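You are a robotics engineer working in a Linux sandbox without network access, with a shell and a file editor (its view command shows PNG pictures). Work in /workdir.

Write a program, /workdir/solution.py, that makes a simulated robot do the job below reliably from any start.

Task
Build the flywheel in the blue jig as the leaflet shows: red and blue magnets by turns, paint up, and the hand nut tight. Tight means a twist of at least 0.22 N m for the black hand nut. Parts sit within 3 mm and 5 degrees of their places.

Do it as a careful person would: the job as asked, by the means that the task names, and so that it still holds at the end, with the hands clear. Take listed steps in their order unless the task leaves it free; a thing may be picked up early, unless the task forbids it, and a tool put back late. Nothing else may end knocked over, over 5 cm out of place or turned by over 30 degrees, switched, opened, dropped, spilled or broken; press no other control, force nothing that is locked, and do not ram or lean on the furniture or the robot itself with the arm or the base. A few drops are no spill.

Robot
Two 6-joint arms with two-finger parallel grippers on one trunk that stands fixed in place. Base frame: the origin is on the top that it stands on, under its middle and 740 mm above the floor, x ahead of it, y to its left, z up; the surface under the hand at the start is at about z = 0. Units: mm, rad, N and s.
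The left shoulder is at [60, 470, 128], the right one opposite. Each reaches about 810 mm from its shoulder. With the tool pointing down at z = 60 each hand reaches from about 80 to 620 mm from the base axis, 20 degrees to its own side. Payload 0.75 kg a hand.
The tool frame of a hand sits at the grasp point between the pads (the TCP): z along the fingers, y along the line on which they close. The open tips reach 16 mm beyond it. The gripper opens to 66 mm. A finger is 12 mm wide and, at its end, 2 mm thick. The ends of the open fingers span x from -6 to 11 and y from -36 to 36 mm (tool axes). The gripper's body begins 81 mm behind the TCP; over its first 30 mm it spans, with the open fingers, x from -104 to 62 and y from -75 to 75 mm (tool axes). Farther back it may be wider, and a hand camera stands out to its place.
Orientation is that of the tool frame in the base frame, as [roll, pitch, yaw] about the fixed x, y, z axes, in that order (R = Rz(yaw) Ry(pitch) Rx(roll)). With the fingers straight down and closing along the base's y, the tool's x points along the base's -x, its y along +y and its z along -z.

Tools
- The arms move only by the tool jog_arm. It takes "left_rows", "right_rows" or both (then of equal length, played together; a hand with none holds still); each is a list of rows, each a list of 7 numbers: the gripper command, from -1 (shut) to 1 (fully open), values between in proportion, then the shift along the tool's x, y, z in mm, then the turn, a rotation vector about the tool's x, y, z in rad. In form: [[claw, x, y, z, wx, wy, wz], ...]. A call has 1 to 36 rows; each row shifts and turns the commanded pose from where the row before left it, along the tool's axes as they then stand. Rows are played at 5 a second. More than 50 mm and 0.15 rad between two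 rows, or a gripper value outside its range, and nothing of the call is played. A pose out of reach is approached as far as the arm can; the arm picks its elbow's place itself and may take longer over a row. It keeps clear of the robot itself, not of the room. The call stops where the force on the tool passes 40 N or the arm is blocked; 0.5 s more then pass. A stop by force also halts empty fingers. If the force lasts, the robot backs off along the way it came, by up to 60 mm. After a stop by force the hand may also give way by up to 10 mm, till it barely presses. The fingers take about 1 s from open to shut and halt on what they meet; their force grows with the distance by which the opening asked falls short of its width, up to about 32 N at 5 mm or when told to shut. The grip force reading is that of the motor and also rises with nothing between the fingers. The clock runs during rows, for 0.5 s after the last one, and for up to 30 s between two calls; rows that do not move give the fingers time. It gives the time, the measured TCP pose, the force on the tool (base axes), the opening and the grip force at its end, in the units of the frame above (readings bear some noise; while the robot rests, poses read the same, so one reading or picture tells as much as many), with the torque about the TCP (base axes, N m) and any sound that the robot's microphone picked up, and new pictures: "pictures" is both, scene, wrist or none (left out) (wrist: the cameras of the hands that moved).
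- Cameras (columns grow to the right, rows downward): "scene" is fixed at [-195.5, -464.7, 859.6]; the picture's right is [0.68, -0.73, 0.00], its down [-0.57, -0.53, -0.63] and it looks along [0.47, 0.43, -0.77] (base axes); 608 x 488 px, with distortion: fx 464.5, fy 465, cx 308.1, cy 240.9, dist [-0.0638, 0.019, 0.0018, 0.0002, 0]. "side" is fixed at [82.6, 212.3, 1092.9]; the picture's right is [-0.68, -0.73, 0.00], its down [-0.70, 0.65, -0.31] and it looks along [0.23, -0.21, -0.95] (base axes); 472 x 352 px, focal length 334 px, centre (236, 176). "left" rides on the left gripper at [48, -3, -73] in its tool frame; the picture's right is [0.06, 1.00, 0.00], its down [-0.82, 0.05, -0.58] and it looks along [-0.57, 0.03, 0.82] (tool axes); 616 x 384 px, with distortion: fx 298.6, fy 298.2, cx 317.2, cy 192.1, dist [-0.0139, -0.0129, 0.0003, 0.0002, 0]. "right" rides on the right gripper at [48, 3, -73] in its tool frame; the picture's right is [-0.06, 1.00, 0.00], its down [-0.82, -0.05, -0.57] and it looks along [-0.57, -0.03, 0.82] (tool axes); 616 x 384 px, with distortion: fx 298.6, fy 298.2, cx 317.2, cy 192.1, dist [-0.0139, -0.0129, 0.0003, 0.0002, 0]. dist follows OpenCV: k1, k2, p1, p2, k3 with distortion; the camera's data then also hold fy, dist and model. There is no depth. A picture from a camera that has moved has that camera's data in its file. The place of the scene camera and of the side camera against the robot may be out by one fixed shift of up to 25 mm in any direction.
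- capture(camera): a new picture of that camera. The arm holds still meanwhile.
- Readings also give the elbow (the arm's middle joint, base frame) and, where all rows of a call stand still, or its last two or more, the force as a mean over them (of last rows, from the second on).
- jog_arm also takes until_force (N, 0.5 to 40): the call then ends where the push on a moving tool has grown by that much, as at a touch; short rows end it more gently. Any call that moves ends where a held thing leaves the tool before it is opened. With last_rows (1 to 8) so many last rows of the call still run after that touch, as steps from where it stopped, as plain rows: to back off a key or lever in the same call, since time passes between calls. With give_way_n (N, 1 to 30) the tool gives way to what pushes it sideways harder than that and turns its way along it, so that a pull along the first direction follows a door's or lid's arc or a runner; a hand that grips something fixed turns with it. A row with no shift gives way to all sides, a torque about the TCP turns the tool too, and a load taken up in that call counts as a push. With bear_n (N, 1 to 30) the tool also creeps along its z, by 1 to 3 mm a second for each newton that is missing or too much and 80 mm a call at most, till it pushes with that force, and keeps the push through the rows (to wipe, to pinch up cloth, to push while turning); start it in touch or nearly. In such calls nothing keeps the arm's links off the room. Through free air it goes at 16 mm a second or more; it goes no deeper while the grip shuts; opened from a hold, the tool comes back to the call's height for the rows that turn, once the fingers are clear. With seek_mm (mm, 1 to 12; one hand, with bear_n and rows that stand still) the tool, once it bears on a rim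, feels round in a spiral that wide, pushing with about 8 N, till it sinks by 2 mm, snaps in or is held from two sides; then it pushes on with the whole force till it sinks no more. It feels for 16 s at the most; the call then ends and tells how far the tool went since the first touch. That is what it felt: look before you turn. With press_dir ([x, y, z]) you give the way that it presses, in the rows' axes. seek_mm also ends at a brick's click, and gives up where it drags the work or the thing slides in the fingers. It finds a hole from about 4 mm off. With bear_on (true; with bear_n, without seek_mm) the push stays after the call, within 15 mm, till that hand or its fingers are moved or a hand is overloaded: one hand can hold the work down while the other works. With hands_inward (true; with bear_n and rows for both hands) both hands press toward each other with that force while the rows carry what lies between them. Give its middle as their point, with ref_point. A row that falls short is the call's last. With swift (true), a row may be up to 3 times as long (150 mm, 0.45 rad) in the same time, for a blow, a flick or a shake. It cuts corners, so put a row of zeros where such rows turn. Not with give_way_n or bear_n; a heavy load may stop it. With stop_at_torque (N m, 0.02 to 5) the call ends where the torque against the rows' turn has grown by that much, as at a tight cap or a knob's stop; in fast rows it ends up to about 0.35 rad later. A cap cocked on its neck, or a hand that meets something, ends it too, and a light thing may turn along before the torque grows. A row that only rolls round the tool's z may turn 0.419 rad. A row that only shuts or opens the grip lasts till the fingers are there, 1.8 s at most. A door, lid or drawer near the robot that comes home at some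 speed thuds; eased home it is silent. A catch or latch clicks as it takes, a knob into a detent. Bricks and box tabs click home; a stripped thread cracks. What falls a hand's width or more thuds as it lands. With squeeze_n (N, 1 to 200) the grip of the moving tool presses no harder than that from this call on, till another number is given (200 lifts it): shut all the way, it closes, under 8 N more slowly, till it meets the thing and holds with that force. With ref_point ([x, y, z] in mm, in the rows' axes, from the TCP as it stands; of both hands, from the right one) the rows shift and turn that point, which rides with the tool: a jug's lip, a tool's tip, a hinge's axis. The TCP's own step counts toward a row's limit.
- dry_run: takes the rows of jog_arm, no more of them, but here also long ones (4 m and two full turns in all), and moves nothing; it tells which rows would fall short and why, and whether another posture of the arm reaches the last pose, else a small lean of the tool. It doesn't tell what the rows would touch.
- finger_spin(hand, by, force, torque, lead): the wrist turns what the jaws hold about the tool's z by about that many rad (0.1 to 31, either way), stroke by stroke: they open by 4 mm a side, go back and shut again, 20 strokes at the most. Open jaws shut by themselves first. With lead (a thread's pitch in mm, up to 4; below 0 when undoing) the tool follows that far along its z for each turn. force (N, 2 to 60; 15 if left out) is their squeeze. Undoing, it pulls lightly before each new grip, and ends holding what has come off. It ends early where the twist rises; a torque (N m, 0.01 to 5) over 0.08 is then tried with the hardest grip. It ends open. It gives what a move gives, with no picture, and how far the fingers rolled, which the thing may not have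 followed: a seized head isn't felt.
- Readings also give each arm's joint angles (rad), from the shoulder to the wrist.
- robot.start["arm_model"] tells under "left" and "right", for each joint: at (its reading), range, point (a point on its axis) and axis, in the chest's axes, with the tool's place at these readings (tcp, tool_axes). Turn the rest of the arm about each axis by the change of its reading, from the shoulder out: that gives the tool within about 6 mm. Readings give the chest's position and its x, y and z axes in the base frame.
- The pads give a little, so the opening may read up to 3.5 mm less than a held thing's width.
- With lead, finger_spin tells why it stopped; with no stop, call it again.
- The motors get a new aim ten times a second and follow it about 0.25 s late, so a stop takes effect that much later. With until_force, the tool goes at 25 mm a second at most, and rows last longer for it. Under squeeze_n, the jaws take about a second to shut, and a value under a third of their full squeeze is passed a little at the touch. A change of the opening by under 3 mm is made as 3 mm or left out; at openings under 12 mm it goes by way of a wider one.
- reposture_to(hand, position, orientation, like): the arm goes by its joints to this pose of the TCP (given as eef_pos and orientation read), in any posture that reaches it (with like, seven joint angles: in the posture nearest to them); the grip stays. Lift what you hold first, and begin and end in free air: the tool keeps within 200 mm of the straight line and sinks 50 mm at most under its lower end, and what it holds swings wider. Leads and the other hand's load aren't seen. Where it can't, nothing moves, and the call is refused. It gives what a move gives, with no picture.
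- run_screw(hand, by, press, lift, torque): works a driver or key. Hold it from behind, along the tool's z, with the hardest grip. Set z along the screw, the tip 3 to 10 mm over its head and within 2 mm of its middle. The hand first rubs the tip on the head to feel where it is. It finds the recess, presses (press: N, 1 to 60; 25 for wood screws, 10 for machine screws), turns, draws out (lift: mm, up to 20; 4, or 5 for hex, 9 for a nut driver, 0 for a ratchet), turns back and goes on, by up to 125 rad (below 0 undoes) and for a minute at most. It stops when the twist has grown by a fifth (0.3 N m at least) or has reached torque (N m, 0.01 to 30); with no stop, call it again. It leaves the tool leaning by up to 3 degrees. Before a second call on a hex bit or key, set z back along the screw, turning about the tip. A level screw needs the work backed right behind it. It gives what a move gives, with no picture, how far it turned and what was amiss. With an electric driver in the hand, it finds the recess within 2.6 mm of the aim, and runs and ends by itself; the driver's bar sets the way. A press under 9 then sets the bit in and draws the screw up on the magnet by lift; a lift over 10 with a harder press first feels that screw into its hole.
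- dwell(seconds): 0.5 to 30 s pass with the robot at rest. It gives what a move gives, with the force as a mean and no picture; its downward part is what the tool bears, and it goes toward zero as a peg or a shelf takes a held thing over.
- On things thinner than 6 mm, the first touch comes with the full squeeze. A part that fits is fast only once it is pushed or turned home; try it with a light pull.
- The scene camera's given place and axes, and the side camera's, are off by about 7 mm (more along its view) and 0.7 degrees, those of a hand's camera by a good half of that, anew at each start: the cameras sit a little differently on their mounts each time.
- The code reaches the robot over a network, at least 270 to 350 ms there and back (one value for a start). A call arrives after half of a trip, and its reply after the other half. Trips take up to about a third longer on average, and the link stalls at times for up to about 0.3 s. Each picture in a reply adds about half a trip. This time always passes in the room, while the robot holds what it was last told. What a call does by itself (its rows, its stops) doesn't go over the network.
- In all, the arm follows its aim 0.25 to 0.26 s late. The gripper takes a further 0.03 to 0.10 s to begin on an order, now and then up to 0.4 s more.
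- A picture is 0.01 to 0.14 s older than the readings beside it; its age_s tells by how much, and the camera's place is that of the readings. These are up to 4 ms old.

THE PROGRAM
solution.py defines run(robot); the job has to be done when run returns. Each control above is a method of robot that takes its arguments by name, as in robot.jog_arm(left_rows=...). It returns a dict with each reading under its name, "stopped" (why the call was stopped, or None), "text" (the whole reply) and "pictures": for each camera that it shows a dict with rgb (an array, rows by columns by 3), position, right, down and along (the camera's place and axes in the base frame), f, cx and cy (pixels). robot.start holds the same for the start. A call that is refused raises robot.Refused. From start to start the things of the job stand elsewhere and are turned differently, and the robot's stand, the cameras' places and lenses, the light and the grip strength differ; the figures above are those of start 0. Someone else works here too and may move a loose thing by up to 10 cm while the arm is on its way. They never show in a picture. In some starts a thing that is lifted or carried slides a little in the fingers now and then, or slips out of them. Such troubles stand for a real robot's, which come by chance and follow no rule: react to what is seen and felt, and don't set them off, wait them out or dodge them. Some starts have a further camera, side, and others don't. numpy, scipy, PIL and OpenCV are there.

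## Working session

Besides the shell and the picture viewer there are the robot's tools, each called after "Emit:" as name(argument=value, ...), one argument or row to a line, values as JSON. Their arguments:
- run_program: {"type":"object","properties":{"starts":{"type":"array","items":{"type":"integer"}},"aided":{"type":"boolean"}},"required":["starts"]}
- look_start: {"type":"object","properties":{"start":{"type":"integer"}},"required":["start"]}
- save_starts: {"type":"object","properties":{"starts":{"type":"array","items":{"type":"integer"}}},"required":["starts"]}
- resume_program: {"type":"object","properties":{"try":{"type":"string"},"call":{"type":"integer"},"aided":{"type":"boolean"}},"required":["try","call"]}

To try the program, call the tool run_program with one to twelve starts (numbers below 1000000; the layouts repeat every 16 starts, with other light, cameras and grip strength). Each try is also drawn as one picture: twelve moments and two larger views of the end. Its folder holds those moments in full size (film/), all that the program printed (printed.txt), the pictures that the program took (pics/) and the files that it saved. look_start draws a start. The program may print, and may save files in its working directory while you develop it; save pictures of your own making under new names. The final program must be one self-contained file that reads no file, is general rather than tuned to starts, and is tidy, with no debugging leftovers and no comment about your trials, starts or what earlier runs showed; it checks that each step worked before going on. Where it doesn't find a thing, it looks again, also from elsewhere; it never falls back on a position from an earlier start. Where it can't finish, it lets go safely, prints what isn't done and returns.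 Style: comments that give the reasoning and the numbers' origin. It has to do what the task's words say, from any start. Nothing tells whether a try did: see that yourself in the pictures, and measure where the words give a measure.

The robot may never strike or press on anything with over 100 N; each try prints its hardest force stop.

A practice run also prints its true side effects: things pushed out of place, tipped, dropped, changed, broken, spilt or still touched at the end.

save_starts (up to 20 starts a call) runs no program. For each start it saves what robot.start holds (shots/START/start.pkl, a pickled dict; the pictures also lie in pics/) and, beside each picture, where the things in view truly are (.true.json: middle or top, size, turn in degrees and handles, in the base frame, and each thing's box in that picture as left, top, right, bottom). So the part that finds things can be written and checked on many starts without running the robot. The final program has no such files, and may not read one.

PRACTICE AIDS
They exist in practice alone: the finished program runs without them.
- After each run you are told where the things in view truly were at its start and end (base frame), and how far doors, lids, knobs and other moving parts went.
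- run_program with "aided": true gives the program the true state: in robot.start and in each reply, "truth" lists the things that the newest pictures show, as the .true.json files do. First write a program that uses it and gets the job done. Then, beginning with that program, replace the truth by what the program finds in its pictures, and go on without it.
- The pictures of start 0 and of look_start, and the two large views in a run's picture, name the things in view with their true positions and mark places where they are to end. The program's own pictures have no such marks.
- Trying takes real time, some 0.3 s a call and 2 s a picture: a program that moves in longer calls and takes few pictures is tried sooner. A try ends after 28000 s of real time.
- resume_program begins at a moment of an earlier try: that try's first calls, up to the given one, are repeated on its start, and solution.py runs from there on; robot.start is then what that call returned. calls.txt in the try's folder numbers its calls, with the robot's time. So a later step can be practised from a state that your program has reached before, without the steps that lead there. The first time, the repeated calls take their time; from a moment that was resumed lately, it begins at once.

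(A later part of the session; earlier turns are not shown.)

```bash
cd /workdir; sed -n 520,800p src/i_job.py
```

```text
        top = kind.tops[apply(pose, kind.tops)[:, 2].argmax()]
        tool = self.planner.press_pose(self.hand, apply(self.bench.jig() @ part.pose, top), part)
        if tool is None:
            return False
        height = max(apply(pose, top)[2] - apply(part.pose, top)[2], 0)
        self.travel(shift(z=max(height, kind.entry) + 10) @ tool, 0, look=True)
        tool = self.sight_jig(part) @ inverse(self.bench.jig()) @ tool
        self.move(shift(z=height + 5) @ tool, NEAR, touching=True)
        # Going 5 mm beyond what the fingers touch presses with 5 to 15 N.
        for _ in range(8):
            goal = max(height - 5, -3.5)
            self.move(shift(z=goal) @ tool, GENTLE, touching=True)
            height = difference(tool, self.tool(), (PAD_MIDDLE, 0, TIP))[2]
            log("   pressed to %.1f of %.1f" % (height, goal))  #DEV
            if goal < -3 or height > goal + 3.5:
                break
        self.withdraw()
        return height < 1.8

    def take_out(self, part, fit):
        """Counts a part that isn't in its seat as loose again."""
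        log("TAKE OUT", part.kind.name)  #DEV
        self.bench.seated.remove(part)
        if fit.mark > .2:
            self.bench.loose.append(Part(part.kind, self.bench.jig() @ fit.pose, 9, part.tries))
        else:
            self.search(part.kind, self.bench.jig()[:3, 3], 120)

    def settle(self, part):
        """Makes sure that a part which has been let go sits in its seat."""
        seated, proud = self.check(part)
        better = proud.mark > 1.15 * seated.mark and part.kind.rise(inverse(part.seat) @ proud.pose) > 3
        # An empty hole passes for a rivet with up to 0.12. The larger parts' edges are fainter, but they can be felt.
        least = .2 if part.kind.tumbled else .08 if part.firm else .15
        if seated.mark > least and (part.firm or not better):
            part.settle(seated.pose)
            part.checked = True
        elif part.misses < 2:
            part.misses += 1
            part.firm = part.firm or self.press(part, proud.pose if better else part.pose)
        elif part.kind.name == "nut":
            raise Defeat("the nut is tight, but doesn't seem to be down on the bar")
        else:
            self.take_out(part, proud)

    def stroke_start(self, tools):
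        """Of these poses of the tool, the one from which the wrist can turn farthest."""
        angles = self.rig.calibration.joints(self.hand, tools)[:, 5]
        best = abs(angles - STROKE_START).argmin()
        return best, angles[best]

    def tighten(self):
        """Turns on in small steps till the twist is reached; returns whether it was."""
        for count in range(30):
            self.rig.roll(self.hand, .025)
            log("   twist %.2f q6 %.3f" % (self.arm.twist, self.arm.q[5]), level=2)  #DEV
            if self.arm.twist > TIGHT:
                return True
            if self.arm.q[5] > 3 or count > 12 and self.arm.twist < .2:
                break
        return False

    def screw(self, nut):
        """Runs the nut down the stud stroke by stroke, each time gripped in two of its notches, and tightens it."""
        kind, hold, sighting = nut.kind, nut.kind.holds[0], self.in_jig(self.inspect(nut), nut)
        poses = shift(z=np.arange(0, 14, 2))[:, None] @ nut.seat @ turns(6, 60 * DEG)
        fit = sighting.best(poses.reshape(-1, 4, 4), 1.5, spread(.5, 1.5, 1.5, 5))
        log("   nut %.2f" % fit.mark, pose_text(difference(nut.seat, fit.pose)))  #DEV
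        snap("nut", sighting, fit.pose)  #DEV
        if fit.mark < .12 or fit.pose[2, 3] > nut.seat[2, 3] + kind.entry + 1:
            nut.misses += 1
            return self.take_out(nut, fit) if nut.misses > 1 else None
        nut.pose, jig = shift(z=fit.pose[2, 3]) @ rot(2, heading(fit.pose)), self.bench.jig()
        # The thread is six turns long, which makes eight strokes.
        for stroke in range(12):
            grips = inverse(jig) @ hold_poses(hold, Part(kind, jig @ nut.pose), None)
            best, start = self.stroke_start(jig @ grips)
            if stroke:
                self.rig.roll(self.hand, start - self.arm.q[5])
            else:
                self.travel(jig @ shift(z=24) @ grips[best], hold.width + 13, look=True)
                jig = self.sight_jig()
            self.move([jig @ shift(z=z) @ grips[best] for z in ([0] if stroke else [18, 0])], NEAR, touching=True)
            log("   stroke", stroke, pose_text(difference(jig @ grips[best], self.tool())), "nut %.1f" % (nut.pose[2, 3] - nut.seat[2, 3]))  #DEV
            if not self.closes_on(hold):
                raise Trouble("the fingers didn't close on the nut")
            start, left = self.arm.q[5], nut.pose[2, 3] - nut.seat[2, 3]
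            # Near the end the wrist goes slower, as the stop comes late.
            if self.rig.roll(self.hand, STROKE_END - start, LEAD, pace=1 if left > 3 else .5, stop_at_torque=.15):
                nut.firm = self.tighten()
            turn = self.arm.q[5] - start
            down = left if nut.firm else min(LEAD * turn / (2 * np.pi), left)
            nut.pose = shift(z=-down) @ rot(2, -turn) @ nut.pose
            log("   turned %.2f" % turn, "twist %.2f" % self.arm.twist)  #DEV
            self.rig.grip(self.hand, hold.width + 13)
            if nut.firm:
                break
        self.withdraw()


class Builder(Fitter):
    """Follows the leaflet."""

    def seating(self, part, seats, hands):
        """The best plan that takes a part straight into a seat, or None."""
        kind = part.kind
        order = np.arange(len(seats)) // kind.symmetry * (.6 if kind.name == "rivet" else 0)
        goals = (self.bench.jig() @ shift(z=kind.drops)[:, None] @ seats).reshape(-1, 4, 4)
        costs = grid(1.5 * np.arange(len(kind.drops)), order).sum(1)
        plans = [self.planner.plan(hand, part, self.planner.grips(hand, part, True), goals, costs) for hand in hands]
        return min((plan for plan in plans if plan), key=lambda plan: plan.cost + (plan.hand == "left"), default=None)

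    def staging(self, part, seats, hands):
        """The best plan that stands a part on the table, where a new grip can take it into a seat, or None."""
        found = []
        for hand in hands:
            for plan in islice(self.planner.stagings(hand, part), 5):
                staged = Part(part.kind, plan.spot)
                with self.bench.without(part):
                    onward = self.seating(staged, seats, SIDE)
                if onward:
                    plan.cost += onward.cost
                    found.append(plan)
                if sum(plan.hand == hand for plan in found) > 1:
                    break
        return min(found, key=lambda plan: plan.cost, default=None)

    def choose(self, part, seats, hands):
        """The plan for a part, or None. A detour has to be much easier than the straight way."""
        direct = self.seating(part, seats, hands)
        if direct and direct.cost < 4 + 3 * part.tries:
            return direct
        detour = self.staging(part, seats, hands)
        if not direct and not detour and not part.hold:
            # What can't be stood up at once, as when it is upside down, is first laid on its side.
            plans = (plan for hand in hands for attitude in part.kind.laid for plan in self.planner.stagings(hand, part, attitude))
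            return next(plans, None)
        return detour if detour and (not direct or detour.cost < direct.cost + 1 - 3 * part.tries) else direct

    def fetch(self, step):
        """Takes up a part for the step, if it is where it was last seen."""
        kind, bench = KINDS[step.name], self.bench
        parts = [part for part in bench.loose if part.kind is kind]
        if not parts and bench.doubtful[kind.name]:
            part = bench.doubtful[kind.name].pop(0)
            self.use(nearer_hands(part.middle())[0])
            self.confirm([part])
            return
        if not parts:
            for _ in range(3):
                if self.search(kind, bench.jig()[:3, 3], 600):
                    return
                # It has to be somewhere, so what was turned down gets another chance, with less asked of it.
                bench.mistaken = []
                bench.strictness[kind.name] = max(.85 * bench.strictness[kind.name], .7)
            raise Defeat(f"no {kind.name} was found")
        part = max(parts, key=lambda p: p.likeness - len(p.shunned) / 3)
        seats = bench.offset(step) @ bench.free_seats(step)
        hands = nearer_hands(part.middle())
        plan = self.choose(part, seats, hands)
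        log("PART", kind.name, "%.2f" % part.likeness, pose_text(part.pose), plan and (plan.hand, round(float(plan.cost), 1)))  #DEV
        self.use(plan.hand if plan else hands[0])
        if part.misses > 2 or not self.examine(part, part.pose @ plan.grip if plan else None):
            # It was a stain, or someone has moved it, by 100 mm at most.
            bench.loose.remove(part)
            bench.mistaken.append(part)
            self.search(kind, part.middle(), 120)
            return
        part.tries += 1
        plan = self.choose(part, seats, [self.hand])
        if not plan:
            part.misses, part.likeness = part.misses + 1, .2
            raise Trouble(f"the {kind.name} can't be reached")
        log("   plan cost %.1f" % plan.cost, "lean %.0f" % (180 - tilt(part.pose @ plan.grip) / DEG), "opening", plan.opening, "goal", plan.goal if plan.spot is None else pose_text(plan.spot))  #DEV
        self.pick(part, plan)

    def deliver(self, step):
        """Sets the held part in, or puts it down for a better grip."""
        held, seats = self.held, self.bench.free_seats(step)
        plan = held.misses < held.kind.patience and self.choose(held, self.bench.offset(step) @ seats, [self.hand])
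        log("   deliver", plan and ("cost %.1f" % plan.cost, pose_text(seats[plan.goal % len(seats)]) if plan.spot is None else "spot " + pose_text(plan.spot)))  #DEV
        if not plan:
            self.lay_down()
        elif plan.spot is not None:
            self.put_down(plan.spot)
        elif held.hold.spins:
            self.insert(step, seats[self.stroke_start(self.aim(self.bench.jig() @ seats))[0]])
        else:
            self.insert(step, seats[plan.goal % len(seats)])

    def recover(self):
        """Gets the hand clear after a trouble, and keeps hold of the part if it is still there."""
        held, where = self.held, self.tool()[:3, 3] * (1, 1, 0)
        if held and self.rig.grip(self.hand, 0) > max(held.hold.width - 4.5, .8):
            held.seat = None
            self.withdraw()
            self.rig.look(self.hand)
            return self.feel(anew=True)
        self.held, self.arm.load = None, []
        if held and held.seat is not None:  # it fell over its seat, and may well be in it
            self.bench.seated.append(Part(held.kind, held.seat, tries=held.tries, seat=held.seat))
        if not held and not self.arm.asked and self.arm.opening > .8:
            self.rig.grip(self.hand, self.arm.opening + 2 * RELEASE)
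        self.withdraw()
        if held and held.seat is None:
            self.search(held.kind, where, 120)

    def next_step(self):
        """The held part's step, else the first that is unfinished, else None."""
        busy = [self.held] if self.held else [part for part in self.bench.seated if not part.checked]
        return next((step for step in STEPS if any(part.kind.name == step.name for part in busy)
                     or not self.held and len(self.bench.free_seats(step))), None)

    def advance(self, step):
        """Does the next thing that the step needs."""
        unchecked = next((part for part in self.bench.seated if not part.checked), None)
        if self.held:
            self.deliver(step)
        elif unchecked is None:
            self.fetch(step)
        elif unchecked.kind.name == "nut" and not unchecked.firm:
            self.screw(unchecked)
        else:
            self.settle(unchecked)

    def build(self):
        # A part that goes in at once takes three rounds: to fetch, deliver and check it.
        rounds, troubled = {step.name: 10 * len(step.seats) + 20 for step in STEPS}, False
        while step := self.next_step():
            rounds[step.name] -= 1
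            if rounds[step.name] < 0:
                raise Defeat(f"the {step.name} couldn't be set in")
            dev_checkpoint(self, troubled)  #DEV
            try:
                if troubled:
                    troubled = False
                    self.recover()
                else:
                    self.advance(step)
            except Trouble as trouble:  #DEV
                dev_trouble(trouble)  #DEV
                troubled = True  #DEV
            except Trouble:
                troubled = True
            except (ValueError, IndexError, TypeError, AttributeError, KeyError, NameError, np.linalg.LinAlgError):  #DEV
                dev_trouble("CRASH " + traceback.format_exc())  #DEV
                troubled = True  #DEV

    def finish(self):
        """Puts down what is still held, and takes the hand clear."""
        for _ in range(3):
            with suppress(Trouble, Defeat):
                if self.held or not self.arm.asked:
                    self.recover()
                if self.held:
                    self.lay_down()
                self.withdraw()
                return self.park()

    def missing(self):
        counts = {step.name: len(step.seats) - sum(p.checked and p.kind.name == step.name for p in self.bench.seated) for step in STEPS}
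        return ", ".join(f"{count} x {name}" for name, count in counts.items() if count)


def run(robot):
    robot = dev_wrap(robot)  #DEV
    builder = Builder(robot)
    try:
        if not dev_resume(builder):  #DEV
            builder.survey()  #DEV
        builder.survey()  #FINAL
        builder.build()
        print("The flywheel is built and the nut is tight.")
    except (Trouble, Defeat) as trouble:
        print(f"Not done, because {trouble}. Not in place: {builder.missing()}.")
    finally:
        builder.finish()
        dev_end(builder)  #DEV
```

```bash
cd /workdir; cat src/h_planner.py; cat src/f_parts.py
```

```text
# ---------------------------------------------------------------- planning

SLACK = .055  # the hand may lean 3 degrees more than meant, so what is far from the tips needs more room
LONGEST_REACH = 594.  # of the wrist from the shoulder, with the elbow still a little bent
RELEASE = 4.  # how far the fingers open to let go; less than 3 mm isn't carried out
VIEW_RAY = np.array([-np.sin(22 * DEG), 0, np.cos(22 * DEG)])  # the middle of what the fingers leave free
# Points of the tool, each with the distance that the robot keeps between it and the lowest 47 mm
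# of the shoulder's upright axis. Mapped with dry_run, to about 8 mm.
GUARDS = np.array([(0, -42, -12, 124), (0, 42, -12, 124), (0, -42, -76, 143), (0, 42, -76, 143), (0, 0, -150, 175)])


def swept_points(opening, held=None):
    """Points of the hand and of what it holds, each with the room that it needs."""
    points = hand_points(opening)
    points = np.c_[points, SLACK * (TIP - points[:, 2])]
    return points if held is None else np.vstack([points, np.c_[held.corners(), np.zeros(len(held.corners()))][::2]])


def clearance(tools, points, obstacles, table=0., enough=20):
    """For each pose of the tool, how near these points of it come to the table or an obstacle."""
    world, slack = apply(tools, points[:, :3]), points[:, 3] + np.zeros((len(tools), 1))
    room, low, high = world[..., 2] - table, world.min((0, 1)), world.max((0, 1))
    for shape, pose in obstacles:
        middle, bound = apply(pose, shape.middle), shape.bound + enough
        if norm(np.clip(middle, low, high) - middle) < bound:
            near = world[..., 2] < apply(pose, shape.corners)[:, 2].max() + enough + slack if bound < 1e3 else room < 1e4
            near[near] = norm(world[near] - middle) < bound + slack[near]
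            room[near] = np.minimum(room[near], shape.distance(apply(inverse(pose), world[near])))
    return (room - slack).min(-1)


def foot_room(hand, tools):
    """How far poses of the tool are from where the robot would hold it back, to guard the arm's own foot."""
    points = apply(tools, GUARDS[:, :3]) - SHOULDER[hand] * (1, 1, 0)
    points[..., 2] = np.maximum(points[..., 2] - 47, 0)
    return (norm(points) - GUARDS[:, 3]).min(-1)


def lean_cost(tools):
    return ((np.pi - tilt(tools)) / (25 * DEG)) ** 2


def shoulder_load(hand, kind, poses):
    return 9.81e-3 * kind.mass * norm((poses[..., :3, 3] - SHOULDER[hand])[..., :2])


def room_cost(room, least=.4, wanted=4.5):
    return np.where(room < least, np.inf, 3 * np.clip(1 - room / wanted, 0, 1) ** 2)


def cheapest(costs, extra, batch=60, budget=900):
    """The index with the least sum of `costs` and `extra(indices)`, and that sum. `extra` is slow
    and never negative, so it is asked only about those that can still win by a margin."""
    order, best = np.argsort(costs), (None, np.inf)
    for first in range(0, len(order), batch):
        some = order[first:first + batch]
        some = some[costs[some] < best[1] - .1]
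        if not len(some) or first > budget and best[0] is not None:
            break
        totals = costs[some] + extra(some)
        if totals.min() < best[1]:
            best = some[totals.argmin()], totals.min()
    return best


def hold_poses(hold, part, pitches):
    """The tool's poses for a hold, at each pitch about each of its closing lines that lies about level."""
    turned = part.gripped(hold) @ rot(1, 90 * DEG * hold.endwise) @ rot(2, np.array(hold.azimuths) * DEG)
    turned = turned[abs(turned[:, 2, 0]) < max(.15, abs(turned[:, 2, 0]).min() + .01)]
    points = apply(turned, hold.point) if hold.round_axis else apply(part.pose, hold.point) + np.zeros((len(turned), 1))
    y = turned[:, :3, 0]
    z = unit(y * y[:, 2:] - UP)
    level = shift(*points.T)
    level[:, :3, :3] = np.stack([np.cross(y, z), y, z], -1) @ rot(0, hold.lean * DEG)[:3, :3]
    if hold.spins:
        return level @ shift(z=hold.dip - TIP)
    # The lowest corner of the pad lies `dip` under the point, though above the part's floor, and the
    # point is midway across the pad at its height.
    dip = np.clip(points[:, 2] - part.corners()[:, 2].min() - .8, 1, hold.dip)[:, None]
    c, s = np.cos(pitches), np.sin(pitches)
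    corner = np.where(s > 0, PAD_FAR, PAD_NEAR)
    near = dip / (c + NEAR_SLOPE * s)
    far = dip / (c - FAR_SLOPE * s)
    across = np.minimum(dip / (abs(s) + 1e-9), PAD_NEAR - PAD_FAR)  # along the tip's edge, then up the other side
    near = np.where(s > 0, near * (1 - across * abs(s) / dip), near)
    far = np.where(s > 0, far, far * (1 - across * abs(s) / dip))
    x = corner + np.where(s > 0, across, -across) / 2 + (NEAR_SLOPE * near - FAR_SLOPE * far) / 2
    return (level[:, None] @ rot(1, pitches) @ shift(-x, 0, (near + far) / 2 - TIP)).reshape(-1, 4, 4)


@dataclass
class Plan:
    """How a part is taken and where it is put."""
    hand: str
    hold: Hold
    grip: np.ndarray  # the tool's pose in the part's frame
    opening: float
    goal: int  # which of the poses asked for
    cost: float
    spot: np.ndarray = None  # where it is stood on the table, if it doesn't go straight to its seat


class Planner:
    def __init__(self, calibration, bench):
        self.calibration, self.bench = calibration, bench

    def posture_cost(self, hand, tools, rises=(0, 40), burden=0.):
        """Near its limits an arm follows badly, and a strongly turned wrist is the least well calibrated.
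        The shoulder stalls at about 12 N m, of which `burden` comes from the load."""
        tools = shift(z=np.array(rises))[:, None] @ tools
        q = self.calibration.joints(hand, tools)
        margin, room = joint_margin(q).min(0), foot_room(hand, tools).min(0)
        folded = np.clip(1 - to_polar(q[0])[:, 1] / 200, 0, 1)
        strain = np.maximum(weight_torques(hand, q[0])[:, 1] + burden - 10, 0) / 1.6
        costs = (3 * np.clip(1 - margin / .4, 0, 1) ** 2 + 6 * np.clip(1 - room / 30, 0, 1) ** 2 + 8 * folded ** 2
                 + 3 * strain ** 2 + .5 * (q[0, :, 5] / np.pi) ** 2 + .3 * q[0, :, 3] ** 2)
        return np.where((margin < .06) | (room < 2) | (strain > 1), np.inf, costs)

    def grips(self, hand, part, seating):
        """The ways in which the hand can take the part, as (cost, hold, opening, tool in the part's frame).
        Of those that the part's symmetry makes the same, only the best is kept."""
        if part.hold:
            return [(0, part.hold, part.hold.width, inverse(part.pose))] * (part.hold.seats or not seating)
        upright, burden = tilt(part.pose) < 20 * DEG, shoulder_load(hand, part.kind, part.pose)
        pitches = (np.arange(-40, 41, 10) if upright else np.arange(-50, 51, 4)) * DEG
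        obstacles, found = self.bench.obstacles(but=part) + [(part.kind.shape, part.pose)], {}
        for number, hold in enumerate(part.kind.holds):
            tools = hold_poses(hold, part, pitches)
            slope = abs(tools[:, 2, 1])
            costs = hold.cost + lean_cost(tools) + 6 * slope + self.posture_cost(hand, tools, burden=burden)
            for tried in part.shunned:
                costs += 2 * (norm(difference(tried, tools)[:, 3:]) < .6)
            costs[slope > .75] = np.inf
            tools, costs = tools[costs < np.inf], costs[costs < np.inf]
            if not len(tools) or seating and not hold.seats:
                continue
            grips = inverse(part.gripped(hold)) @ tools
            azimuths = np.arctan2(grips[:, 1, 1], grips[:, 0, 1]) + .01
            keys = np.c_[azimuths % (2 * np.pi / part.kind.symmetry) // .26, np.arctan2(grips[:, 2, 0], -grips[:, 2, 2]) // .06 + .5]
            for opening in hold.width + abs(hold.twist) / 4 + np.array([10, 5]):
                # The tips may come right down to the table; the soft arm takes no harm from a touch.
                rooms = clearance(tools, swept_points(opening), obstacles, table=-3)
                for key, cost, grip in zip(keys, costs + room_cost(rooms), grips):
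                    if cost < found.get((number, *key), (np.inf,))[0]:
                        found[(number, *key)] = cost, hold, opening, grip
                tight = rooms < 2
                tools, costs, keys, grips = tools[tight], costs[tight], keys[tight], grips[tight]
                if not tight.any():
                    break
        return list(found.values())

    def plan(self, hand, part, grips, goals, goal_costs):
        """The best way for the hand to bring the part into one of these poses by one of these grips, or None."""
        if not grips:
            return None
        tools = (goals @ np.array([g[3] for g in grips])[:, None]).reshape(-1, 4, 4)
        costs = (np.array([g[0] for g in grips])[:, None] + goal_costs).ravel() + lean_cost(tools)
        worth = np.argsort(costs)[:6000]
        # A part may come to sit in the fingers some degrees off the plan, so the plan leaves a margin.
        worth = worth[tilt(tools[worth]) > np.pi - (58 if part.hold else 50) * DEG]
        if not len(worth):
            return None
        burdens = shoulder_load(hand, part.kind, goals)[worth % len(goals)]
        costs = costs[worth] + self.posture_cost(hand, tools[worth], burden=burdens)
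        obstacles = self.bench.obstacles(but=part)

        def tightness(some):
            widths = np.array([grips[i // len(goals)][1].width for i in worth[some]])
            rooms = np.zeros(len(some))
            for width in set(widths):
                same = widths == width
                rooms[same] = clearance(tools[worth[some[same]]], swept_points(width + RELEASE), obstacles, table=-3)
            return room_cost(rooms)

        best, cost = cheapest(costs, tightness)
        if best is not None:
            _, hold, opening, grip = grips[worth[best] // len(goals)]
            return Plan(hand, hold, grip, opening, worth[best] % len(goals), cost)

    def free_spots(self, hands, radius, but=None):
        """Places on the table, the best first, with room for a part and in easy reach of these hands."""
        jig = self.bench.jig()
        spots = apply(jig, grid(range(-240, 200, 15), range(-400, 460, 15), [1]))
        rooms = clearance(shift(*spots.T), np.zeros((1, 4)), self.bench.obstacles(but), table=-1e3, enough=radius + 60)
        reach = np.array([norm(spots - SHOULDER[hand] * (1, 1, 0)) for hand in hands])
        costs = (norm(spots - jig[:3, 3]) / 400 + 3 * np.clip(1 - (rooms - radius) / 60, 0, 1) ** 2
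                 + (np.clip(abs(reach - 380) - 90, 0, None) ** 2).sum(0) / 50 ** 2)
        costs[rooms < radius + 9] = np.inf
        chosen = []
        for i in np.argsort(costs)[:400]:
            if costs[i] < np.inf and all(norm(spots[i] - spot) > 40 for spot in chosen):
                chosen.append(spots[i] - UP)
        return chosen[:8]

    def stagings(self, hand, part, attitude=None):
        """Yields plans that put the part on a free place, upright or in that attitude."""
        kind, grips = part.kind, self.grips(hand, part, False)
        spots = self.free_spots({hand, "right"}, norm(kind.shape.corners[:, :2]).max(), part)
        # A part that keeps coming back gets another place each time, so that the same trouble doesn't recur.
        for spot in np.roll(spots, -max(part.tries - 3, 0), 0):
            poses, costs = shift(*spot) @ turns(18) @ kind.looks(99, attitude)[0], np.zeros(18)
            if attitude is not None:
                # A part on its side is stood up by a hand that leans halfway toward its top, which has to be possible.
                tools = shift(*spot) @ downward(np.arctan2(-poses[:, 1, 2], -poses[:, 0, 2]), 48 * DEG) @ shift(z=-TIP)
                rooms = clearance(tools, swept_points(45), self.bench.obstacles(part), table=-1e3)
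                costs = 3 * self.posture_cost(hand, tools) + room_cost(rooms, 5, 20)
            plan = self.plan(hand, part, grips, poses, costs)
            if plan:
                plan.spot = poses[plan.goal]
                yield plan

    def camera_poses(self, hand, point, distances, yaws, pitches):
        """Tool poses that show the point in the free part of the picture, and their distances."""
        distance, yaw, pitch = grid(distances, yaws, pitches).T
        target = self.calibration.mount(hand)[:3, 3] + distance[:, None] * VIEW_RAY
        return shift(*point) @ downward(yaw, pitch) @ shift(*-target.T), distance

    def view_pose(self, hand, points, distance, like, but=None, slant=0., unlike=()):
        """A pose from which to see the points from about that far, turned as nearly as may be like `like`.
        The line of sight leans by `slant` or more, and differs from those of the cameras `unlike`."""
        middle = points.mean(0)
        tools, distances = self.camera_poses(hand, middle, distance * np.array([1, 1.25, 1.6, 2.1, 2.7]),
                                             np.arange(0, 360, 15) * DEG, np.arange(-20, 61, 10) * DEG)
        eyes = apply(tools, self.calibration.mount(hand)[:3, 3])
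        costs = (self.posture_cost(hand, tools, [0]) + 5 * np.log(distances / distance) + lean_cost(tools) / 4
                 + norm(difference(like, tools)[:, 3:]) * (.7 if slant else 2)
                 + 12 * np.maximum(slant - np.arccos(unit(eyes - middle)[:, 2]), 0))
        for camera in unlike:
            costs += 8 * np.maximum(.8 - norm(unit(eyes - middle) - unit(camera[:3, 3] - middle)), 0)
        obstacles = self.bench.obstacles(but)

        def blocked(some):
            hidden = np.array([self.bench.hidden(points, eye, but).mean() for eye in eyes[some]])
            return room_cost(clearance(tools[some], swept_points(FULL_OPENING), obstacles, table=15), 8, 20) + 6 * hidden

        best = cheapest(costs, blocked, batch=8)[0]
        return None if best is None else tools[best]

    def press_pose(self, hand, point, but):
        """A pose in which the tips of the shut fingers are on the point, or None."""
        tools = shift(*point) @ downward(*grid(np.arange(0, 360, 15), [-10, 0, 10]).T * DEG) @ shift(-PAD_MIDDLE, 0, -TIP)
        rooms = clearance(shift(z=2) @ tools, swept_points(0), self.bench.obstacles(but))
        costs = self.posture_cost(hand, tools) + 4 * lean_cost(tools) + room_cost(rooms, -1, 2.5)
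        return tools[costs.argmin()] if costs.min() < np.inf else None

    def lookouts(self, hand, height):
        """Poses all over the hand's reach from which to search the table."""
        bearing, r, yaw, pitch = grid(np.arange(-100, 101, 14) * DEG, range(140, 600, 65),
                                      np.array([-80, -40, 0, 40, 80]) * DEG, np.array([-22, 5]) * DEG).T
        tools = shift(*SHOULDER[hand][:2], height) @ rot(2, bearing) @ shift(r) @ downward(yaw, pitch)
        tools = tools[self.posture_cost(hand, tools, [0]) < 2]
        return tools[clearance(tools, swept_points(FULL_OPENING), self.bench.obstacles()) > 15]

    def raised(self, hand, tool, points, level):
        """Joints along a straight rise that takes all the points above `level`; at full stretch the wrist draws in."""
        rise = max(0, level - apply(tool, points[:, :3])[:, 2].min())
        tools = shift(z=np.linspace(0, rise, 5)) @ tool
        wrists = tools[:, :3, 3] - HAND_LENGTH * tool[:3, 2] - SHOULDER[hand]
        excess = norm(wrists[:, :2]) - np.sqrt(np.maximum(max(LONGEST_REACH, norm(wrists[0])) ** 2 - wrists[:, 2] ** 2, 0))
        tools[:, :2, 3] -= unit(wrists[:, :2]) * np.maximum(excess, 0)[:, None]
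        return self.calibration.joints(hand, tools)

    def route(self, hand, start, goal, points):
        """Joints along a way from one pose to the other: up, across as low as is clear, and down.
        The lowest level passes over any part that hasn't been seen; low is best for one that slips."""
        obstacles, best = [(shape.filled, pose) for shape, pose in self.bench.obstacles()], (-np.inf, None)
        for level in (48, 80, 102, 140, 200, 290):
            up, down = (self.raised(hand, tool, points, level) for tool in (start, goal))
            ends = to_polar(np.array([up[-1], down[-1]]))
            for pull in (0, 90, 200):
                # The steps are short enough that no finger can skip over the stud.
                along = np.linspace(0, 1, 5 + int((abs(ends[1] - ends[0]) @ (500, 1, 1, 50, 100, 50) + 4.7 * pull) / 14))[:, None]
                polar = ends[0] + along * (ends[1] - ends[0])
                polar[:, 1] -= np.minimum(pull, np.maximum(polar[:, 1] - 180, 0)) * np.minimum(np.sin(np.pi * along[:, 0]) * 1.5, 1)
                across = from_polar(polar)
                tools = self.calibration.tool(hand, across)
                rooms = np.minimum(clearance(tools, points, obstacles, table=24), foot_room(hand, tools))
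                if joint_margin(across).min() < min(0, joint_margin(across[[0, -1]]).min()) - .01:
                    continue
                # Beside a tall thing, no level gives more room than the ends have.
                ends_room = rooms[[0, -1]].min() if level > 100 else np.inf
                if rooms.min() > max(min(12, ends_room - 1), 0):
                    return np.vstack([up, across, down[::-1]])
                if rooms.min() > max(best[0], min(0, ends_room - 2)) + 1:
                    best = rooms.min(), np.vstack([up, across, down[::-1]])
        if best[1] is None:
            raise Trouble("there is no clear way")
        return best[1]


# ------------------------------------------------------------------- parts

def turns(n, period=2 * np.pi):
    return rot(2, np.arange(n) * period / n)


@dataclass
class Hold:
    """A way to grip: the point between the pads and the closing line's azimuths, in the part's frame;
    the width there, and how far below that point the tips reach."""
    point: tuple
    width: float
    dip: float
    azimuths: tuple = (0, 180)
    round_axis: bool = False  # the point goes round with the azimuth
    seats: bool = True  # the part can be set in with this hold
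    cost: float = 0.
    spins: bool = False  # the part has to sit on the tool's own axis
    lean: float = 0.  # of the closing line, in degrees
    twist: float = 0.  # by how many degrees the closing fingers turn the part on the table
    endwise: bool = False  # the closing line is the part's z, which frees one that lies close by something

    def fits(self, opening):
        """Whether shut fingers that read this opening hold the part. The pads give by a tenth to a fifth
        of a thin part's width, and by up to 3.5 mm."""
        return max(self.width - min(1.2 + .18 * self.width, 4.5), .8) < opening < self.width + 3

    @property
    def tips(self):
        """By how many degrees the part may tip about the tool's x. A ring that hangs by
        its wall pries the jaws apart, and a part that is gripped askew may settle on the pads."""
        return np.arange(-12, 13, 3) if self.round_axis else np.unique([0, self.lean / 2, self.lean])


@dataclass(eq=False)
class Kind:
    """A sort of part. The heights are those over its seat."""
    name: str
    shape: Shape
    tint: str  # the colour to search for, if it has one
    symmetry: int  # how many turns make it look and fit the same
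    holds: list
    mass: float  # kg, from the arm's sag
    hover: float  # the part and the fingers are clear of everything
    entry: float  # it meets its tight fit
    drops: tuple = (0,)  # it is let go where the fingers have room: as a rule, and at the most
    tumbled: tuple = ()  # the ways it can lie, other than upright
    laid: tuple = ()  # the ways in which it is let go to come to lie on its side
    mark: np.ndarray = None  # the few edges that tell its sixths of a turn apart
    tops: np.ndarray = None  # points at which it can be pressed home
    patience: int = 12  # how often it is tried in its fit before it is gripped anew
    least_mark: float = .17  # between what a close look gives a real one and a look-alike

    @property
    def large(self):
        return bool(self.shape.radius > 30)

    def rise(self, pose):
        """How high the highest point of its underside is, in a pose that is about upright."""
        return (apply(pose, self.shape.corners)[:, 2] - self.shape.corners[:, 2]).max()

    def looks(self, step, attitude=None):
        """Poses about the vertical through its middle that cover the ways it can look, `step` mm apart at its rim."""
        symmetry = self.symmetry if attitude is None else 1
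        count = 1 if symmetry == ROUND else int(np.clip(2 * np.pi / symmetry * self.shape.radius / step, 3, 72))
        attitude = np.eye(4) if attitude is None else attitude
        lowest = apply(attitude, self.shape.corners)[:, 2].min()
        return turns(count, 2 * np.pi / symmetry) @ shift(*-apply(attitude, self.shape.middle)[:2], -lowest) @ attitude

    def leaning(self, pose, angles=(10, 20)):
        """The pose tipped every way by these angles (degrees), with its lowest point kept as high as it is."""
        poses = np.array([nudged(pose, np.r_[0, 0, 0, a * DEG * axis], self.shape.middle) for a in angles for axis in ring_of(1, 0, 8)])
        lowest = apply(poses, self.shape.corners)[..., 2].min(1)
        return shift(z=apply(pose, self.shape.corners)[:, 2].min() - lowest) @ poses

    def turned(self, sighting, pose):
        """The pose turned by the sixths that put the part's mark where the picture shows it."""
        if self.mark is None:
            return pose
        sighting = copy(sighting)
        sighting.members = [(self.shape.marked(self.mark), np.eye(4))]
        log("     marks", np.array([sighting.slide(p, .1)[0] for p in pose @ turns(6)]), level=2)  #DEV
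        return max(pose @ turns(6), key=lambda turned: sighting.slide(turned, .1)[0])


ROUND, ALL_ROUND, NOTCHES = 24, range(0, 360, 15), range(30, 360, 60)


def wall_holds(radius, z, width, dip, azimuths=ALL_ROUND):
    """Holds on a ring's wall, with the camera on either side."""
    return [Hold((radius * s, 0, z), width, dip, tuple(a + 90 - 90 * s for a in azimuths), round_axis=True) for s in (1, -1)]


def ring_of(radius, z, count, first=0.):
    return apply(rot(2, first * DEG) @ turns(count), (radius, 0, z))


def pitched(*angles):
    return tuple(rot(1, np.array(angles) * DEG))


def magnet_kind(colour):
    # The outer finger can't enter the cup, so a magnet is held by its top and falls the last 16 mm.
    # One that stands close to an arm's foot can only be gripped askew.
    return Kind(colour + " magnet", magnet_shape(colour), colour, 1,
                [Hold((0, 0, 20.5), 6.2, 3.5), Hold((.3, 0, 14), 32.7, 5, (90, 270), seats=False, cost=1),
                 Hold((0, 0, 12), 24, 5, seats=False, cost=2, endwise=True)]
                + [Hold((0, 0, 19), 6.2, 5, seats=False, cost=3, twist=twist) for twist in (-30, 30)],
                mass=.03, hover=42, entry=28.5, drops=(16, 18), tumbled=pitched(90, -90, 180), laid=pitched(90, -90, 110, -110),
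                tops=ring_of(-.5, 24, 1), patience=7, least_mark=.22)


KINDS = {kind.name: kind for kind in (
    Kind("cup", CUP, "brass", 2, wall_holds(53.85, 17, 3.3, 7), mass=.57, hover=66, entry=5.7, mark=PIN_HOLES,
         tops=ring_of(27, 4, 6)),
    Kind("cage", CAGE, "green", 8, wall_holds(43.6, 22, 2, 3.5, range(0, 360, 45)), mass=.02, hover=45, entry=30, drops=(11, 14),
         tops=ring_of(43.6, 26, 8, 22.5)),
    # The bar is too long to be gripped end to end, so one that lies across the far end of the reach is gripped askew.
    Kind("bar", BAR, "orange", 2, [Hold((x, 0, 7), 24, 4, (90, 270), cost=abs(x) / 15) for x in (0, -20, 20)]
         + [Hold((0, 0, 8), 24.5, 4, (90, 270), seats=False, cost=3, lean=lean) for lean in (-14, 14)],
         mass=.08, hover=38, entry=24, tops=ring_of(22, 12, 2)),
    magnet_kind("red"), magnet_kind("blue"),
    Kind("hub", HUB, "grey", 1, [Hold((0, 0, 16), 31, 6, ALL_ROUND)], mass=.22, hover=62, entry=23, mark=KEYWAY,
         tops=ring_of(28, 5, 6)),
    Kind("nut", NUT, "black", 6, [Hold((0, 0, 17), 34.5, 8, NOTCHES, spins=True), Hold((0, 0, 17), 34.5, 7, NOTCHES, seats=False)],
         mass=.03, hover=26, entry=10.7, drops=(8,)),
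    Kind("liner", LINER, None, ROUND, wall_holds(43.75, 15.2, 7.4, 2.5), mass=.02, hover=32, entry=14.5, drops=(10.5,),
         tops=ring_of(44, 16, 12)),
    # A rivet lies at 80 degrees on the level, and at 62 with its head on a rack's flange.
    Kind("rivet", RIVET, None, ROUND,
         [Hold((0, 0, 19.5), 11, 4.5, ALL_ROUND), Hold((0, 0, 19.5), 11, 2.5, ALL_ROUND, seats=False, cost=4),
          Hold((0, 0, 11), 22, 4, seats=False, cost=4, endwise=True)],
         mass=.01, hover=34, entry=17, drops=(7, 11), tumbled=pitched(80, 62, 180), laid=pitched(80, 115, 130),
         tops=ring_of(0, 22, 1), patience=6, least_mark=.15))}


@dataclass(eq=False)
class Part:
    """`pose` is in the base frame for a loose part, in the jig's for a seated one, and in the tool's for a held one."""
    kind: Kind
    pose: np.ndarray
    likeness: float = 1.
    tries: int = 0  # at taking it up
    hold: Hold = None  # while it is held
    misses: int = 0  # at setting it in with this hold, or at finding it in its seat
    shunned: tuple = ()  # grips or views that have been tried
    seat: np.ndarray = None  # where the leaflet has it, once it is over its seat or in it
    firm: bool = False  # it has been felt to be home, or tight
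    checked: bool = False  # it has been seen to be

    def middle(self):
        return apply(self.pose, self.kind.shape.middle)

    def corners(self):
        return apply(self.pose, self.kind.shape.corners)

    def gripped(self, hold):
        """The pose into which the closing fingers bring it."""
        return nudged(self.pose, np.r_[0, 0, 0, 0, 0, hold.twist * DEG], hold.point)

    def settle(self, pose):
        """Notes where in its play a part sits in its seat."""
        self.pose = shift(*pose[:2, 3], self.seat[2, 3]) @ rot(2, heading(pose))


@dataclass
class Step:
    """A step of the leaflet: a kind of part, its seats in the jig's frame, and the part that guides them."""
    name: str
    seats: np.ndarray
    guide: str = None


POCKETS = turns(8) @ shift(POCKET_RADIUS, 0, DISC_TOP + 5.5)
STEPS = [
    Step("cup", shift(z=[DISC_TOP])),
    Step("hub", shift(z=[DISC_TOP + 4])),
    # Opposite holes come first, as two rivets then line up the rest.
    Step("rivet", rot(2, np.array([90, 270, 30, 210, 150, 330]) * DEG) @ shift(27, 0, DISC_TOP - 8), "hub"),
    Step("cage", shift(z=[DISC_TOP + 4]), "cup"),
    Step("red magnet", POCKETS[0::2], "cage"),
    Step("blue magnet", POCKETS[1::2], "cage"),
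    Step("liner", shift(z=[DISC_TOP + 15.5]), "cage"),
    Step("bar", shift(z=[DISC_TOP + 31.8]) @ rot(2, 90 * DEG)),
    Step("nut", shift(z=[DISC_TOP + 43.8]))]
```

```bash
cd /workdir; cat src/g_bench.py
```

```text
# ------------------------------------------------------------------- bench

def post(radius, height):
    return Shape([tube(0, radius, 0, height)], [arc(radius, z, step=radius / 3) for z in (0, height)])


# The robot's own feet, and the pole in its middle.
ROBOT_PARTS = [(post(52, 110), np.eye(4)), (post(35, 500), np.eye(4))] + [
    (shape, shift(*at[:2])) for at in SHOULDER.values() for shape in (post(108, 14), post(72, 130))]
# The parts lie within this box round the jig. Beyond it are the wall and other people's benches.
AREA = np.array([[-330, -540], [390, 500]])
WALLS = Shape([block(415, 999, -999, 999, 0, 999), block(250, 999, -999, -640, 0, 400)])


def peaks(image, least):
    """Pixel positions of the local maxima over `least`, highest first."""
    rows, columns = np.nonzero((image >= cv2.dilate(image, np.ones((7, 7)))) & (image > least))
    return np.c_[columns, rows][np.argsort(-image[rows, columns])]


def blobs(picture, evidence, radius, least=25):
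    """Where the evidence gathers in patches the size of a thing with this radius (mm), on the table."""
    scale = picture.focal[0] / norm(picture.ground(picture.centre, 0) - picture.pose[:3, 3]).clip(120, 1200)
    step = int(1 + radius * scale / 12)
    small = cv2.resize(evidence, None, fx=1 / step, fy=1 / step, interpolation=cv2.INTER_AREA).astype(np.float32)
    return (peaks(cv2.GaussianBlur(small, (0, 0), .6 * radius * scale / step), least) + .5) * step - .5


class Bench:
    """Where everything is, as far as it has been seen."""

    def __init__(self, calibration):
        self.calibration = calibration
        self.fixtures = {}  # shapes by name; the calibration keeps their places
        self.leaflet = None
        self.loose, self.seated = [], []
        self.doubtful = {name: [] for name in KINDS}  # finds that came next in the survey
        self.mistaken = []  # parts that a closer look didn't bear out
        self.strictness = dict.fromkeys(KINDS, 1.)  # the share of a kind's least mark that a closer look has to give

    def jig(self):
        return self.calibration.place("jig")

    def assembly(self, but=None):
        return [(JIG, np.eye(4))] + [(part.kind.shape, part.pose) for part in self.seated if part is not but]

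    def built(self, but=None):
        """The jig with all that is in it, in the base frame."""
        return [(shape, self.jig() @ pose) for shape, pose in self.assembly(but)]

    def has(self, name):
        return any(part.kind.name == name for part in self.seated)

    def guide(self, step):
        return next((part for part in self.seated if part.kind.name == step.guide), None)

    def offset(self, step):
        """How far the part that guides a step's parts, and with it their seats, is from where the leaflet has it."""
        guide = self.guide(step)
        return guide.pose @ inverse(guide.seat) if guide else np.eye(4)

    def free_seats(self, step):
        """The step's free seats, in each turn that fits."""
        taken = [part.seat for part in self.seated if part.kind.name == step.name]
        free = [seat for seat in step.seats if all(norm((seat - other)[:3, 3]) > 1 for other in taken)]
        free = free[:max(DEV_LIMITS.get(step.name, 99) - len(taken), 0)]  #DEV
        return (np.reshape(free, (-1, 1, 4, 4)) @ turns(KINDS[step.name].symmetry)).reshape(-1, 4, 4)

    @contextmanager
    def without(self, part):
        """The bench as it will be once that part has been taken."""
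        loose, self.loose = self.loose, [other for other in self.loose if other is not part]
        yield
        self.loose = loose

    def racks(self):
        return [(shape, self.calibration.place(name)) for name, shape in self.fixtures.items() if name != "jig"]

    def furniture(self):
        """What never holds a part. Until the leaflet is found it is taken to stand as near as it can."""
        if "jig" not in self.fixtures:
            return ROBOT_PARTS
        return ROBOT_PARTS + [(LEAFLET, self.jig() @ shift(190) if self.leaflet is None else self.leaflet)]

    def strewn(self, but=None):
        return [(part.kind.shape, part.pose) for part in self.loose if part is not but]

    def obstacles(self, but=None):
        found = self.furniture() + self.racks() + self.strewn(but)
        if "jig" in self.fixtures:
            found += self.built(but) + [(WALLS, self.jig())]
        return found

    def screens(self, point, but=None):
        """What may hide a thing at this point."""
        return [(shape, pose) for shape, pose in self.obstacles(but)
                if norm(apply(pose, shape.middle) - point) < shape.radius + 50 and shape is not WALLS]

    def hidden(self, points, eye, but=None):
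        """Which of the points something hides from the eye."""
        hidden = np.zeros(len(points), bool)
        for shape, pose in self.obstacles(but):
            back = inverse(pose)
            hidden |= shape.hides(apply(back, points), apply(back, eye))
        return hidden

    def holds(self, point):
        local = apply(inverse(self.jig()), point)[:2]
        return (AREA[0] < local).all() and (local < AREA[1]).all()

    def tops(self, points):
        """How high the jig, what is in it or a rack stands under each of these points."""
        heights = np.arange(1, 75)
        columns = (points[:, None] * (1, 1, 0) + np.outer(heights - .5, UP)).reshape(-1, 3)
        solid = np.zeros(len(columns), bool)
        for shape, pose in self.built() + self.racks():
            if norm((points - apply(pose, shape.middle))[:, :2]).min() < shape.bound:
                solid |= shape.distance(apply(inverse(pose), columns)) < 0
        return (solid.reshape(len(points), -1) * heights).max(1)

    def floors(self, point, thin):
        """The heights at which a part could rest near this point. A thin one stands in
        a rack's slot, which is as deep as the rack's flanges are high."""
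        around = point + grid([-7, 0, 7], [-7, 0, 7], [0])
        tops = self.tops(around)
        for shape, pose in self.racks() * thin:
            tops[shape.distance(apply(inverse(pose), around * (1, 1, 0) + UP)) < 0] = FLANGE_TOP
        return np.unique(tops)

    def sight(self, view, name, screens=(), but=None):
        """Fits a fixed thing, the jig with all that is in it, where the calibration expects it."""
        shape, pose = self.fixtures[name], self.calibration.place(name)
        sighting = view.update().sighting(self.assembly(but) if name == "jig" else shape, screens)
        doubt = 2 * view.doubt(apply(pose, shape.middle), name) + spread(1, .7, .2, .3)
        rough = doubt[2] > 5
        poses = [shift(z=h * doubt[2]) @ pose @ rot(2, a * doubt[5]) for h, a in grid(*[(-.7, 0, .7) if rough else [0]] * 2)]
        fits = [sighting.refine(start, doubt, pose, COARSE if rough else FINE)
                for _, start in sighting.search(poses, 1.3 * norm(doubt[:2 + rough]), keep=2)]
        return sighting, max(fits, key=lambda fit: fit.support)

    def measure(self, view, name):
        """Takes a fixed thing into the calibration if it shows well in the view."""
        if view.update().share(self.fixtures[name], self.calibration.place(name)) < .4:
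            return False
        sighting, fit = self.sight(view, name)
        log("  measure", name, view.hand, "%.2f %.2f" % (fit.support, fit.seen))  #DEV
        if fit.support < .6 or fit.seen < .4:
            return False
        self.calibration.add(view.hand, view.q, sighting, fit, name)
        self.calibration.solve(2)
        return True

    def spot_jig(self, picture):
        """The jig's pose in a picture from any camera, as (support, pose). Of the two ways
        round that it looks alike, it stands with its key toward the worker."""
        sighting, best = Sighting(picture, picture.pose, JIG), (0, None)
        for uv in blobs(picture, picture.colour("blue") * picture.free, 80)[:4]:
            point = picture.ground(uv, PLATE_TOP)
            pose = sighting.search(shift(*point[:2]) @ rot(2, -np.pi / 2) @ turns(30, np.pi), 80)[0][1]
            fit = sighting.refine(pose, spread(20, 20, 3, 4), tolerances=COARSE)
            if fit.seen > .55 and fit.support > best[0] and 100 < point[0] < 550 and abs(point[1]) < 400:
                best = fit.support, shift(*fit.pose[:2, 3]) @ rot(2, heading(fit.pose))
        picture.forget()
        return best

    def add_fixture(self, name, shape, pose):
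        self.fixtures[name] = shape
        self.calibration.add_place(name, pose)

    def find_leaflet(self, views):
        """The leaflet stands somewhere behind the jig, facing the worker. Its distance is told by its size,
        not by the table's height. That is good to about 4 mm, so it is taken to stand that much nearer."""
        middle, fits = self.jig() @ shift(210), []
        poses = [middle @ shift(0, y) @ rot(2, a * DEG) for y, a in grid([-70, 0, 70], range(-10, 11, 2))]
        for view in views:
            if view.update().share(LEAFLET, middle) > .3:
                sighting = view.sighting(LEAFLET)
                rough = sighting.search(poses, 60)[0][1]
                near = [rough @ shift(z=z) @ rot(2, a * DEG) for z, a in grid([-16, -8, 0, 8, 16], [-2, 0, 2])]
                fits.append(sighting.best(near, 35, spread(20, 10, 1, 3), keep=2))
                view.picture.forget()
        fit = max(fits, key=lambda f: f.mark, default=None)
        if fit and fit.mark > .2:
            x, y, z = fit.pose[:3, 3]
            self.leaflet = shift(x - z * np.tan(LEAFLET_LEAN) - 4, y) @ rot(2, heading(fit.pose))

    def spot_rack(self, views, shape):
        """The best fit of a rack in these views. The racks are cream and screwed down square to the jig."""
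        fits = [Fit(None)]
        for view in views:
            picture, sighting = view.update().picture, view.sighting(shape)
            for uv in blobs(picture, picture.colour("cream") * self.table(view), shape.radius * .7, 15)[:3]:
                point = picture.ground(uv, RACK_TOP)
                if self.holds(point) and all(rack.distance(apply(inverse(at), point)) > 10 for rack, at in self.racks()):
                    likeness, pose = sighting.search([shift(*point[:2]) @ rot(2, heading(self.jig()))], 60)[0]
                    fits.append(sighting.refine(pose, spread(3, 2, .5, 2)))
                    fits[-1].likeness = likeness * min(fits[-1].seen / .7, 1) ** .5
            picture.forget()
        return max(fits, key=lambda fit: fit.mark)

    def table(self, view):
        """The pixels that show the table and the racks, and whatever hasn't been found on them."""
        return view.picture.beside(self.furniture() + self.strewn() + self.built())

    def unexplained(self, view, but=None):
        """The same with the jig, but without the edges and screws that are known to be there."""
        picture = view.picture
        if ("unexplained", but) not in picture.maps:
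            mask = picture.maps["unexplained", but] = picture.beside(self.furniture() + self.strewn(but))
            for shape, pose in self.racks() + [(JIG, self.jig())]:
                for screw in shape.screws:
                    picture.cover(apply(inverse(picture.pose) @ pose, arc(4.5, screw[2], *screw[:2])[:, :3]), mask, 1)
            for members, pose in self.racks() + [(self.assembly(), self.jig())]:
                edges = carried(pose, view.sighting(members).edges(pose))
                ends = picture.project(edges[:, None, :3] + edges[:, None, 3:] * [[-3.5], [3.5]])
                cv2.polylines(mask, list(ends[picture.inside(ends, -20).all(1)].round().astype(np.int32)), False, 0, 4)
        return picture.maps["unexplained", but]

    def credit(self, view, kind, pose, but=None):
        """How much a part's likeness counts. A rivet mirrors what is round it, so it has no colour and a faint outline, which
        counts only where unexplained edges are denser on it than round it: by 0.15 to 0.5, against under 0.1 for look-alikes."""
        if kind.name != "rivet":
            return 1.
        picture, mask = view.picture, self.unexplained(view, but)
        corners, edges = apply(inverse(picture.pose) @ pose, kind.shape.corners), picture.clear_edges()
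        beyond = np.ones((3, *mask.shape), np.uint8)
        for area, margin in zip(beyond, (1.5, 2.5, 9)):
            picture.cover(corners, area, round(margin * picture.focal[0] / max(corners[0, 2], 50)))
        within, around = beyond[0] == 0, (beyond[1] > beyond[2]) & (mask > 0)
        excess = (edges[within] * mask[within]).sum() / (within.sum() + 1) - edges[around].sum() / (around.sum() + 20)
        return np.interp(excess, (.05, .19), (.1, 1.1))

    def hints(self, view, kind, thorough):
        """Places at which this view may show a part of the kind. A thorough search includes the jig."""
        picture, shape, table = view.picture, kind.shape, self.table(view)
        radius, height = norm(shape.corners[:, :2]).max(), shape.middle[2]
        if kind.large and not kind.tint:  # a smooth, pale ring gives no hint, so every place is tried
            points = apply(self.jig(), grid(*(np.arange(*ends, radius) for ends in AREA.T), [height]))
            points = list(points[picture.sees(points)])
        else:
            evidence = picture.colour(kind.tint) * table if kind.tint else picture.clutter(self.unexplained(view) * table)
            points = [picture.ground(uv, height) for uv in blobs(picture, evidence, radius, 8 if kind.large else 20)[:10]]
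        if thorough and view.share(JIG, self.jig()) > .2:
            for uv in blobs(picture, picture.clutter(self.unexplained(view) * (1 - table)), radius, 12)[:8]:
                ray = np.array([picture.ground(uv, z) for z in range(74, 0, -2)])
                points.append(ray[np.argmax(ray[:, 2] < self.tops(ray) + 6)])
        return [p for p in points if self.holds(p) and norm(p - picture.pose[:3, 3]) < 520]

    def standings(self, kind, point, attitude):
        """For each floor near the point, poses that cover the ways a part may look there, upright or in that attitude."""
        looks = kind.looks(5, attitude)
        return [shift(*point[:2], z) @ looks for z in self.floors(point, attitude is None and bool(kind.tumbled))]

    def possible(self, kind, pose, but=None):
        """Whether there is room for a part of the kind, and something to rest on. This tells
        a small part from the stud, a screw, the corner of another part or a drawing in the leaflet."""
        corners = apply(pose, kind.shape.corners)
        if kind.large:
            solid = self.furniture() + self.built() + self.racks()
            return all(shape.distance(apply(inverse(at), corners)).min() > -6 for shape, at in solid)
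        core, gap = apply(pose, kind.shape.core), corners[:, 2].min()
        taken, sure = np.zeros(len(core), bool), [(p.kind.shape, p.pose) for p in self.loose if p is not but and p.likeness > .45]
        for shape, at in self.furniture() + self.built() + self.racks() + sure:
            if norm(apply(at, shape.middle) - core[0]) < shape.bound + 50:
                local = apply(inverse(at), core)
                taken |= (shape.distance(local) < 0) & (shape.hollows.distance(local) > 0 if shape.hollows else True)
                taken |= (norm(local[:, None] - shape.screws) < 5).any(1)
                gap = min(gap, shape.distance(apply(inverse(at), corners)).min())
        log("     overlap %.2f gap %.1f" % (taken.mean(), gap), level=2)  #DEV
        self.dev = taken.mean(), gap  #DEV
        return taken.mean() < .17 and gap < 4

    def candidates(self, view, kind, thorough=False):
        """What looks like a part of the kind in this view, as (likeness, pose, view). A thorough search includes tumbled ones."""
        shape, found = kind.shape, []
        for point in self.hints(view.update(), kind, thorough):
            sighting = view.sighting(shape, self.screens(point))
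            for attitude in (None, *kind.tumbled * thorough):
                likeness, pose = sighting.search(np.vstack(self.standings(kind, point, attitude)), .6 * shape.radius + 4)[0]
                if likeness > .12 and self.possible(kind, pose):
                    found.append((likeness * (1 if attitude is None else .9) * self.credit(view, kind, pose) ** .5, pose, view))
        view.picture.forget()
        return found

    def judge(self, kind, candidates, views):
        """The candidates as parts, the likeliest first. Each is judged by all the views
        that have a free sight of it, since stains and shadows fit in few."""
        shape, parts = kind.shape, []
        for likeness, pose, source in sorted(candidates, key=lambda f: -f[0])[:40]:
            point = apply(pose, shape.middle)
            done = parts + [part for part in self.mistaken + self.loose if part.kind is kind]
            if any(norm((part.middle() - point)[:2]) < .6 * shape.radius + 4 for part in done):
                continue
            screens, marks = self.screens(point), [.3]
            for view in views:
                sighting = view.sighting(shape, screens)
                near = norm(point - sighting.eye) < 520
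                if view is source or near and view.share(shape, pose) > .9 and len(sighting.edges(pose)) > 15:
                    mark, slid = sighting.slide(pose, 3 + 2 * norm((view.doubt(point) + source.doubt(point))[:3]))
                    marks.append(mark * self.credit(view, kind, slid) ** .5)
            parts.append(Part(kind, pose, (np.mean(marks) + likeness) / 2))
        for view in views:
            view.picture.forget()
        return [part for part in sorted(parts, key=lambda p: -p.likeness) if part.likeness > .22]

    def scan(self, views, kind, wanted):
        """Takes the likeliest parts of the kind in these views into the list of loose ones."""
        parts = self.judge(kind, [found for view in views for found in self.candidates(view, kind)], views)
        self.loose += parts[:wanted]
        self.doubtful[kind.name] = parts[wanted:2 * wanted + 1]
```

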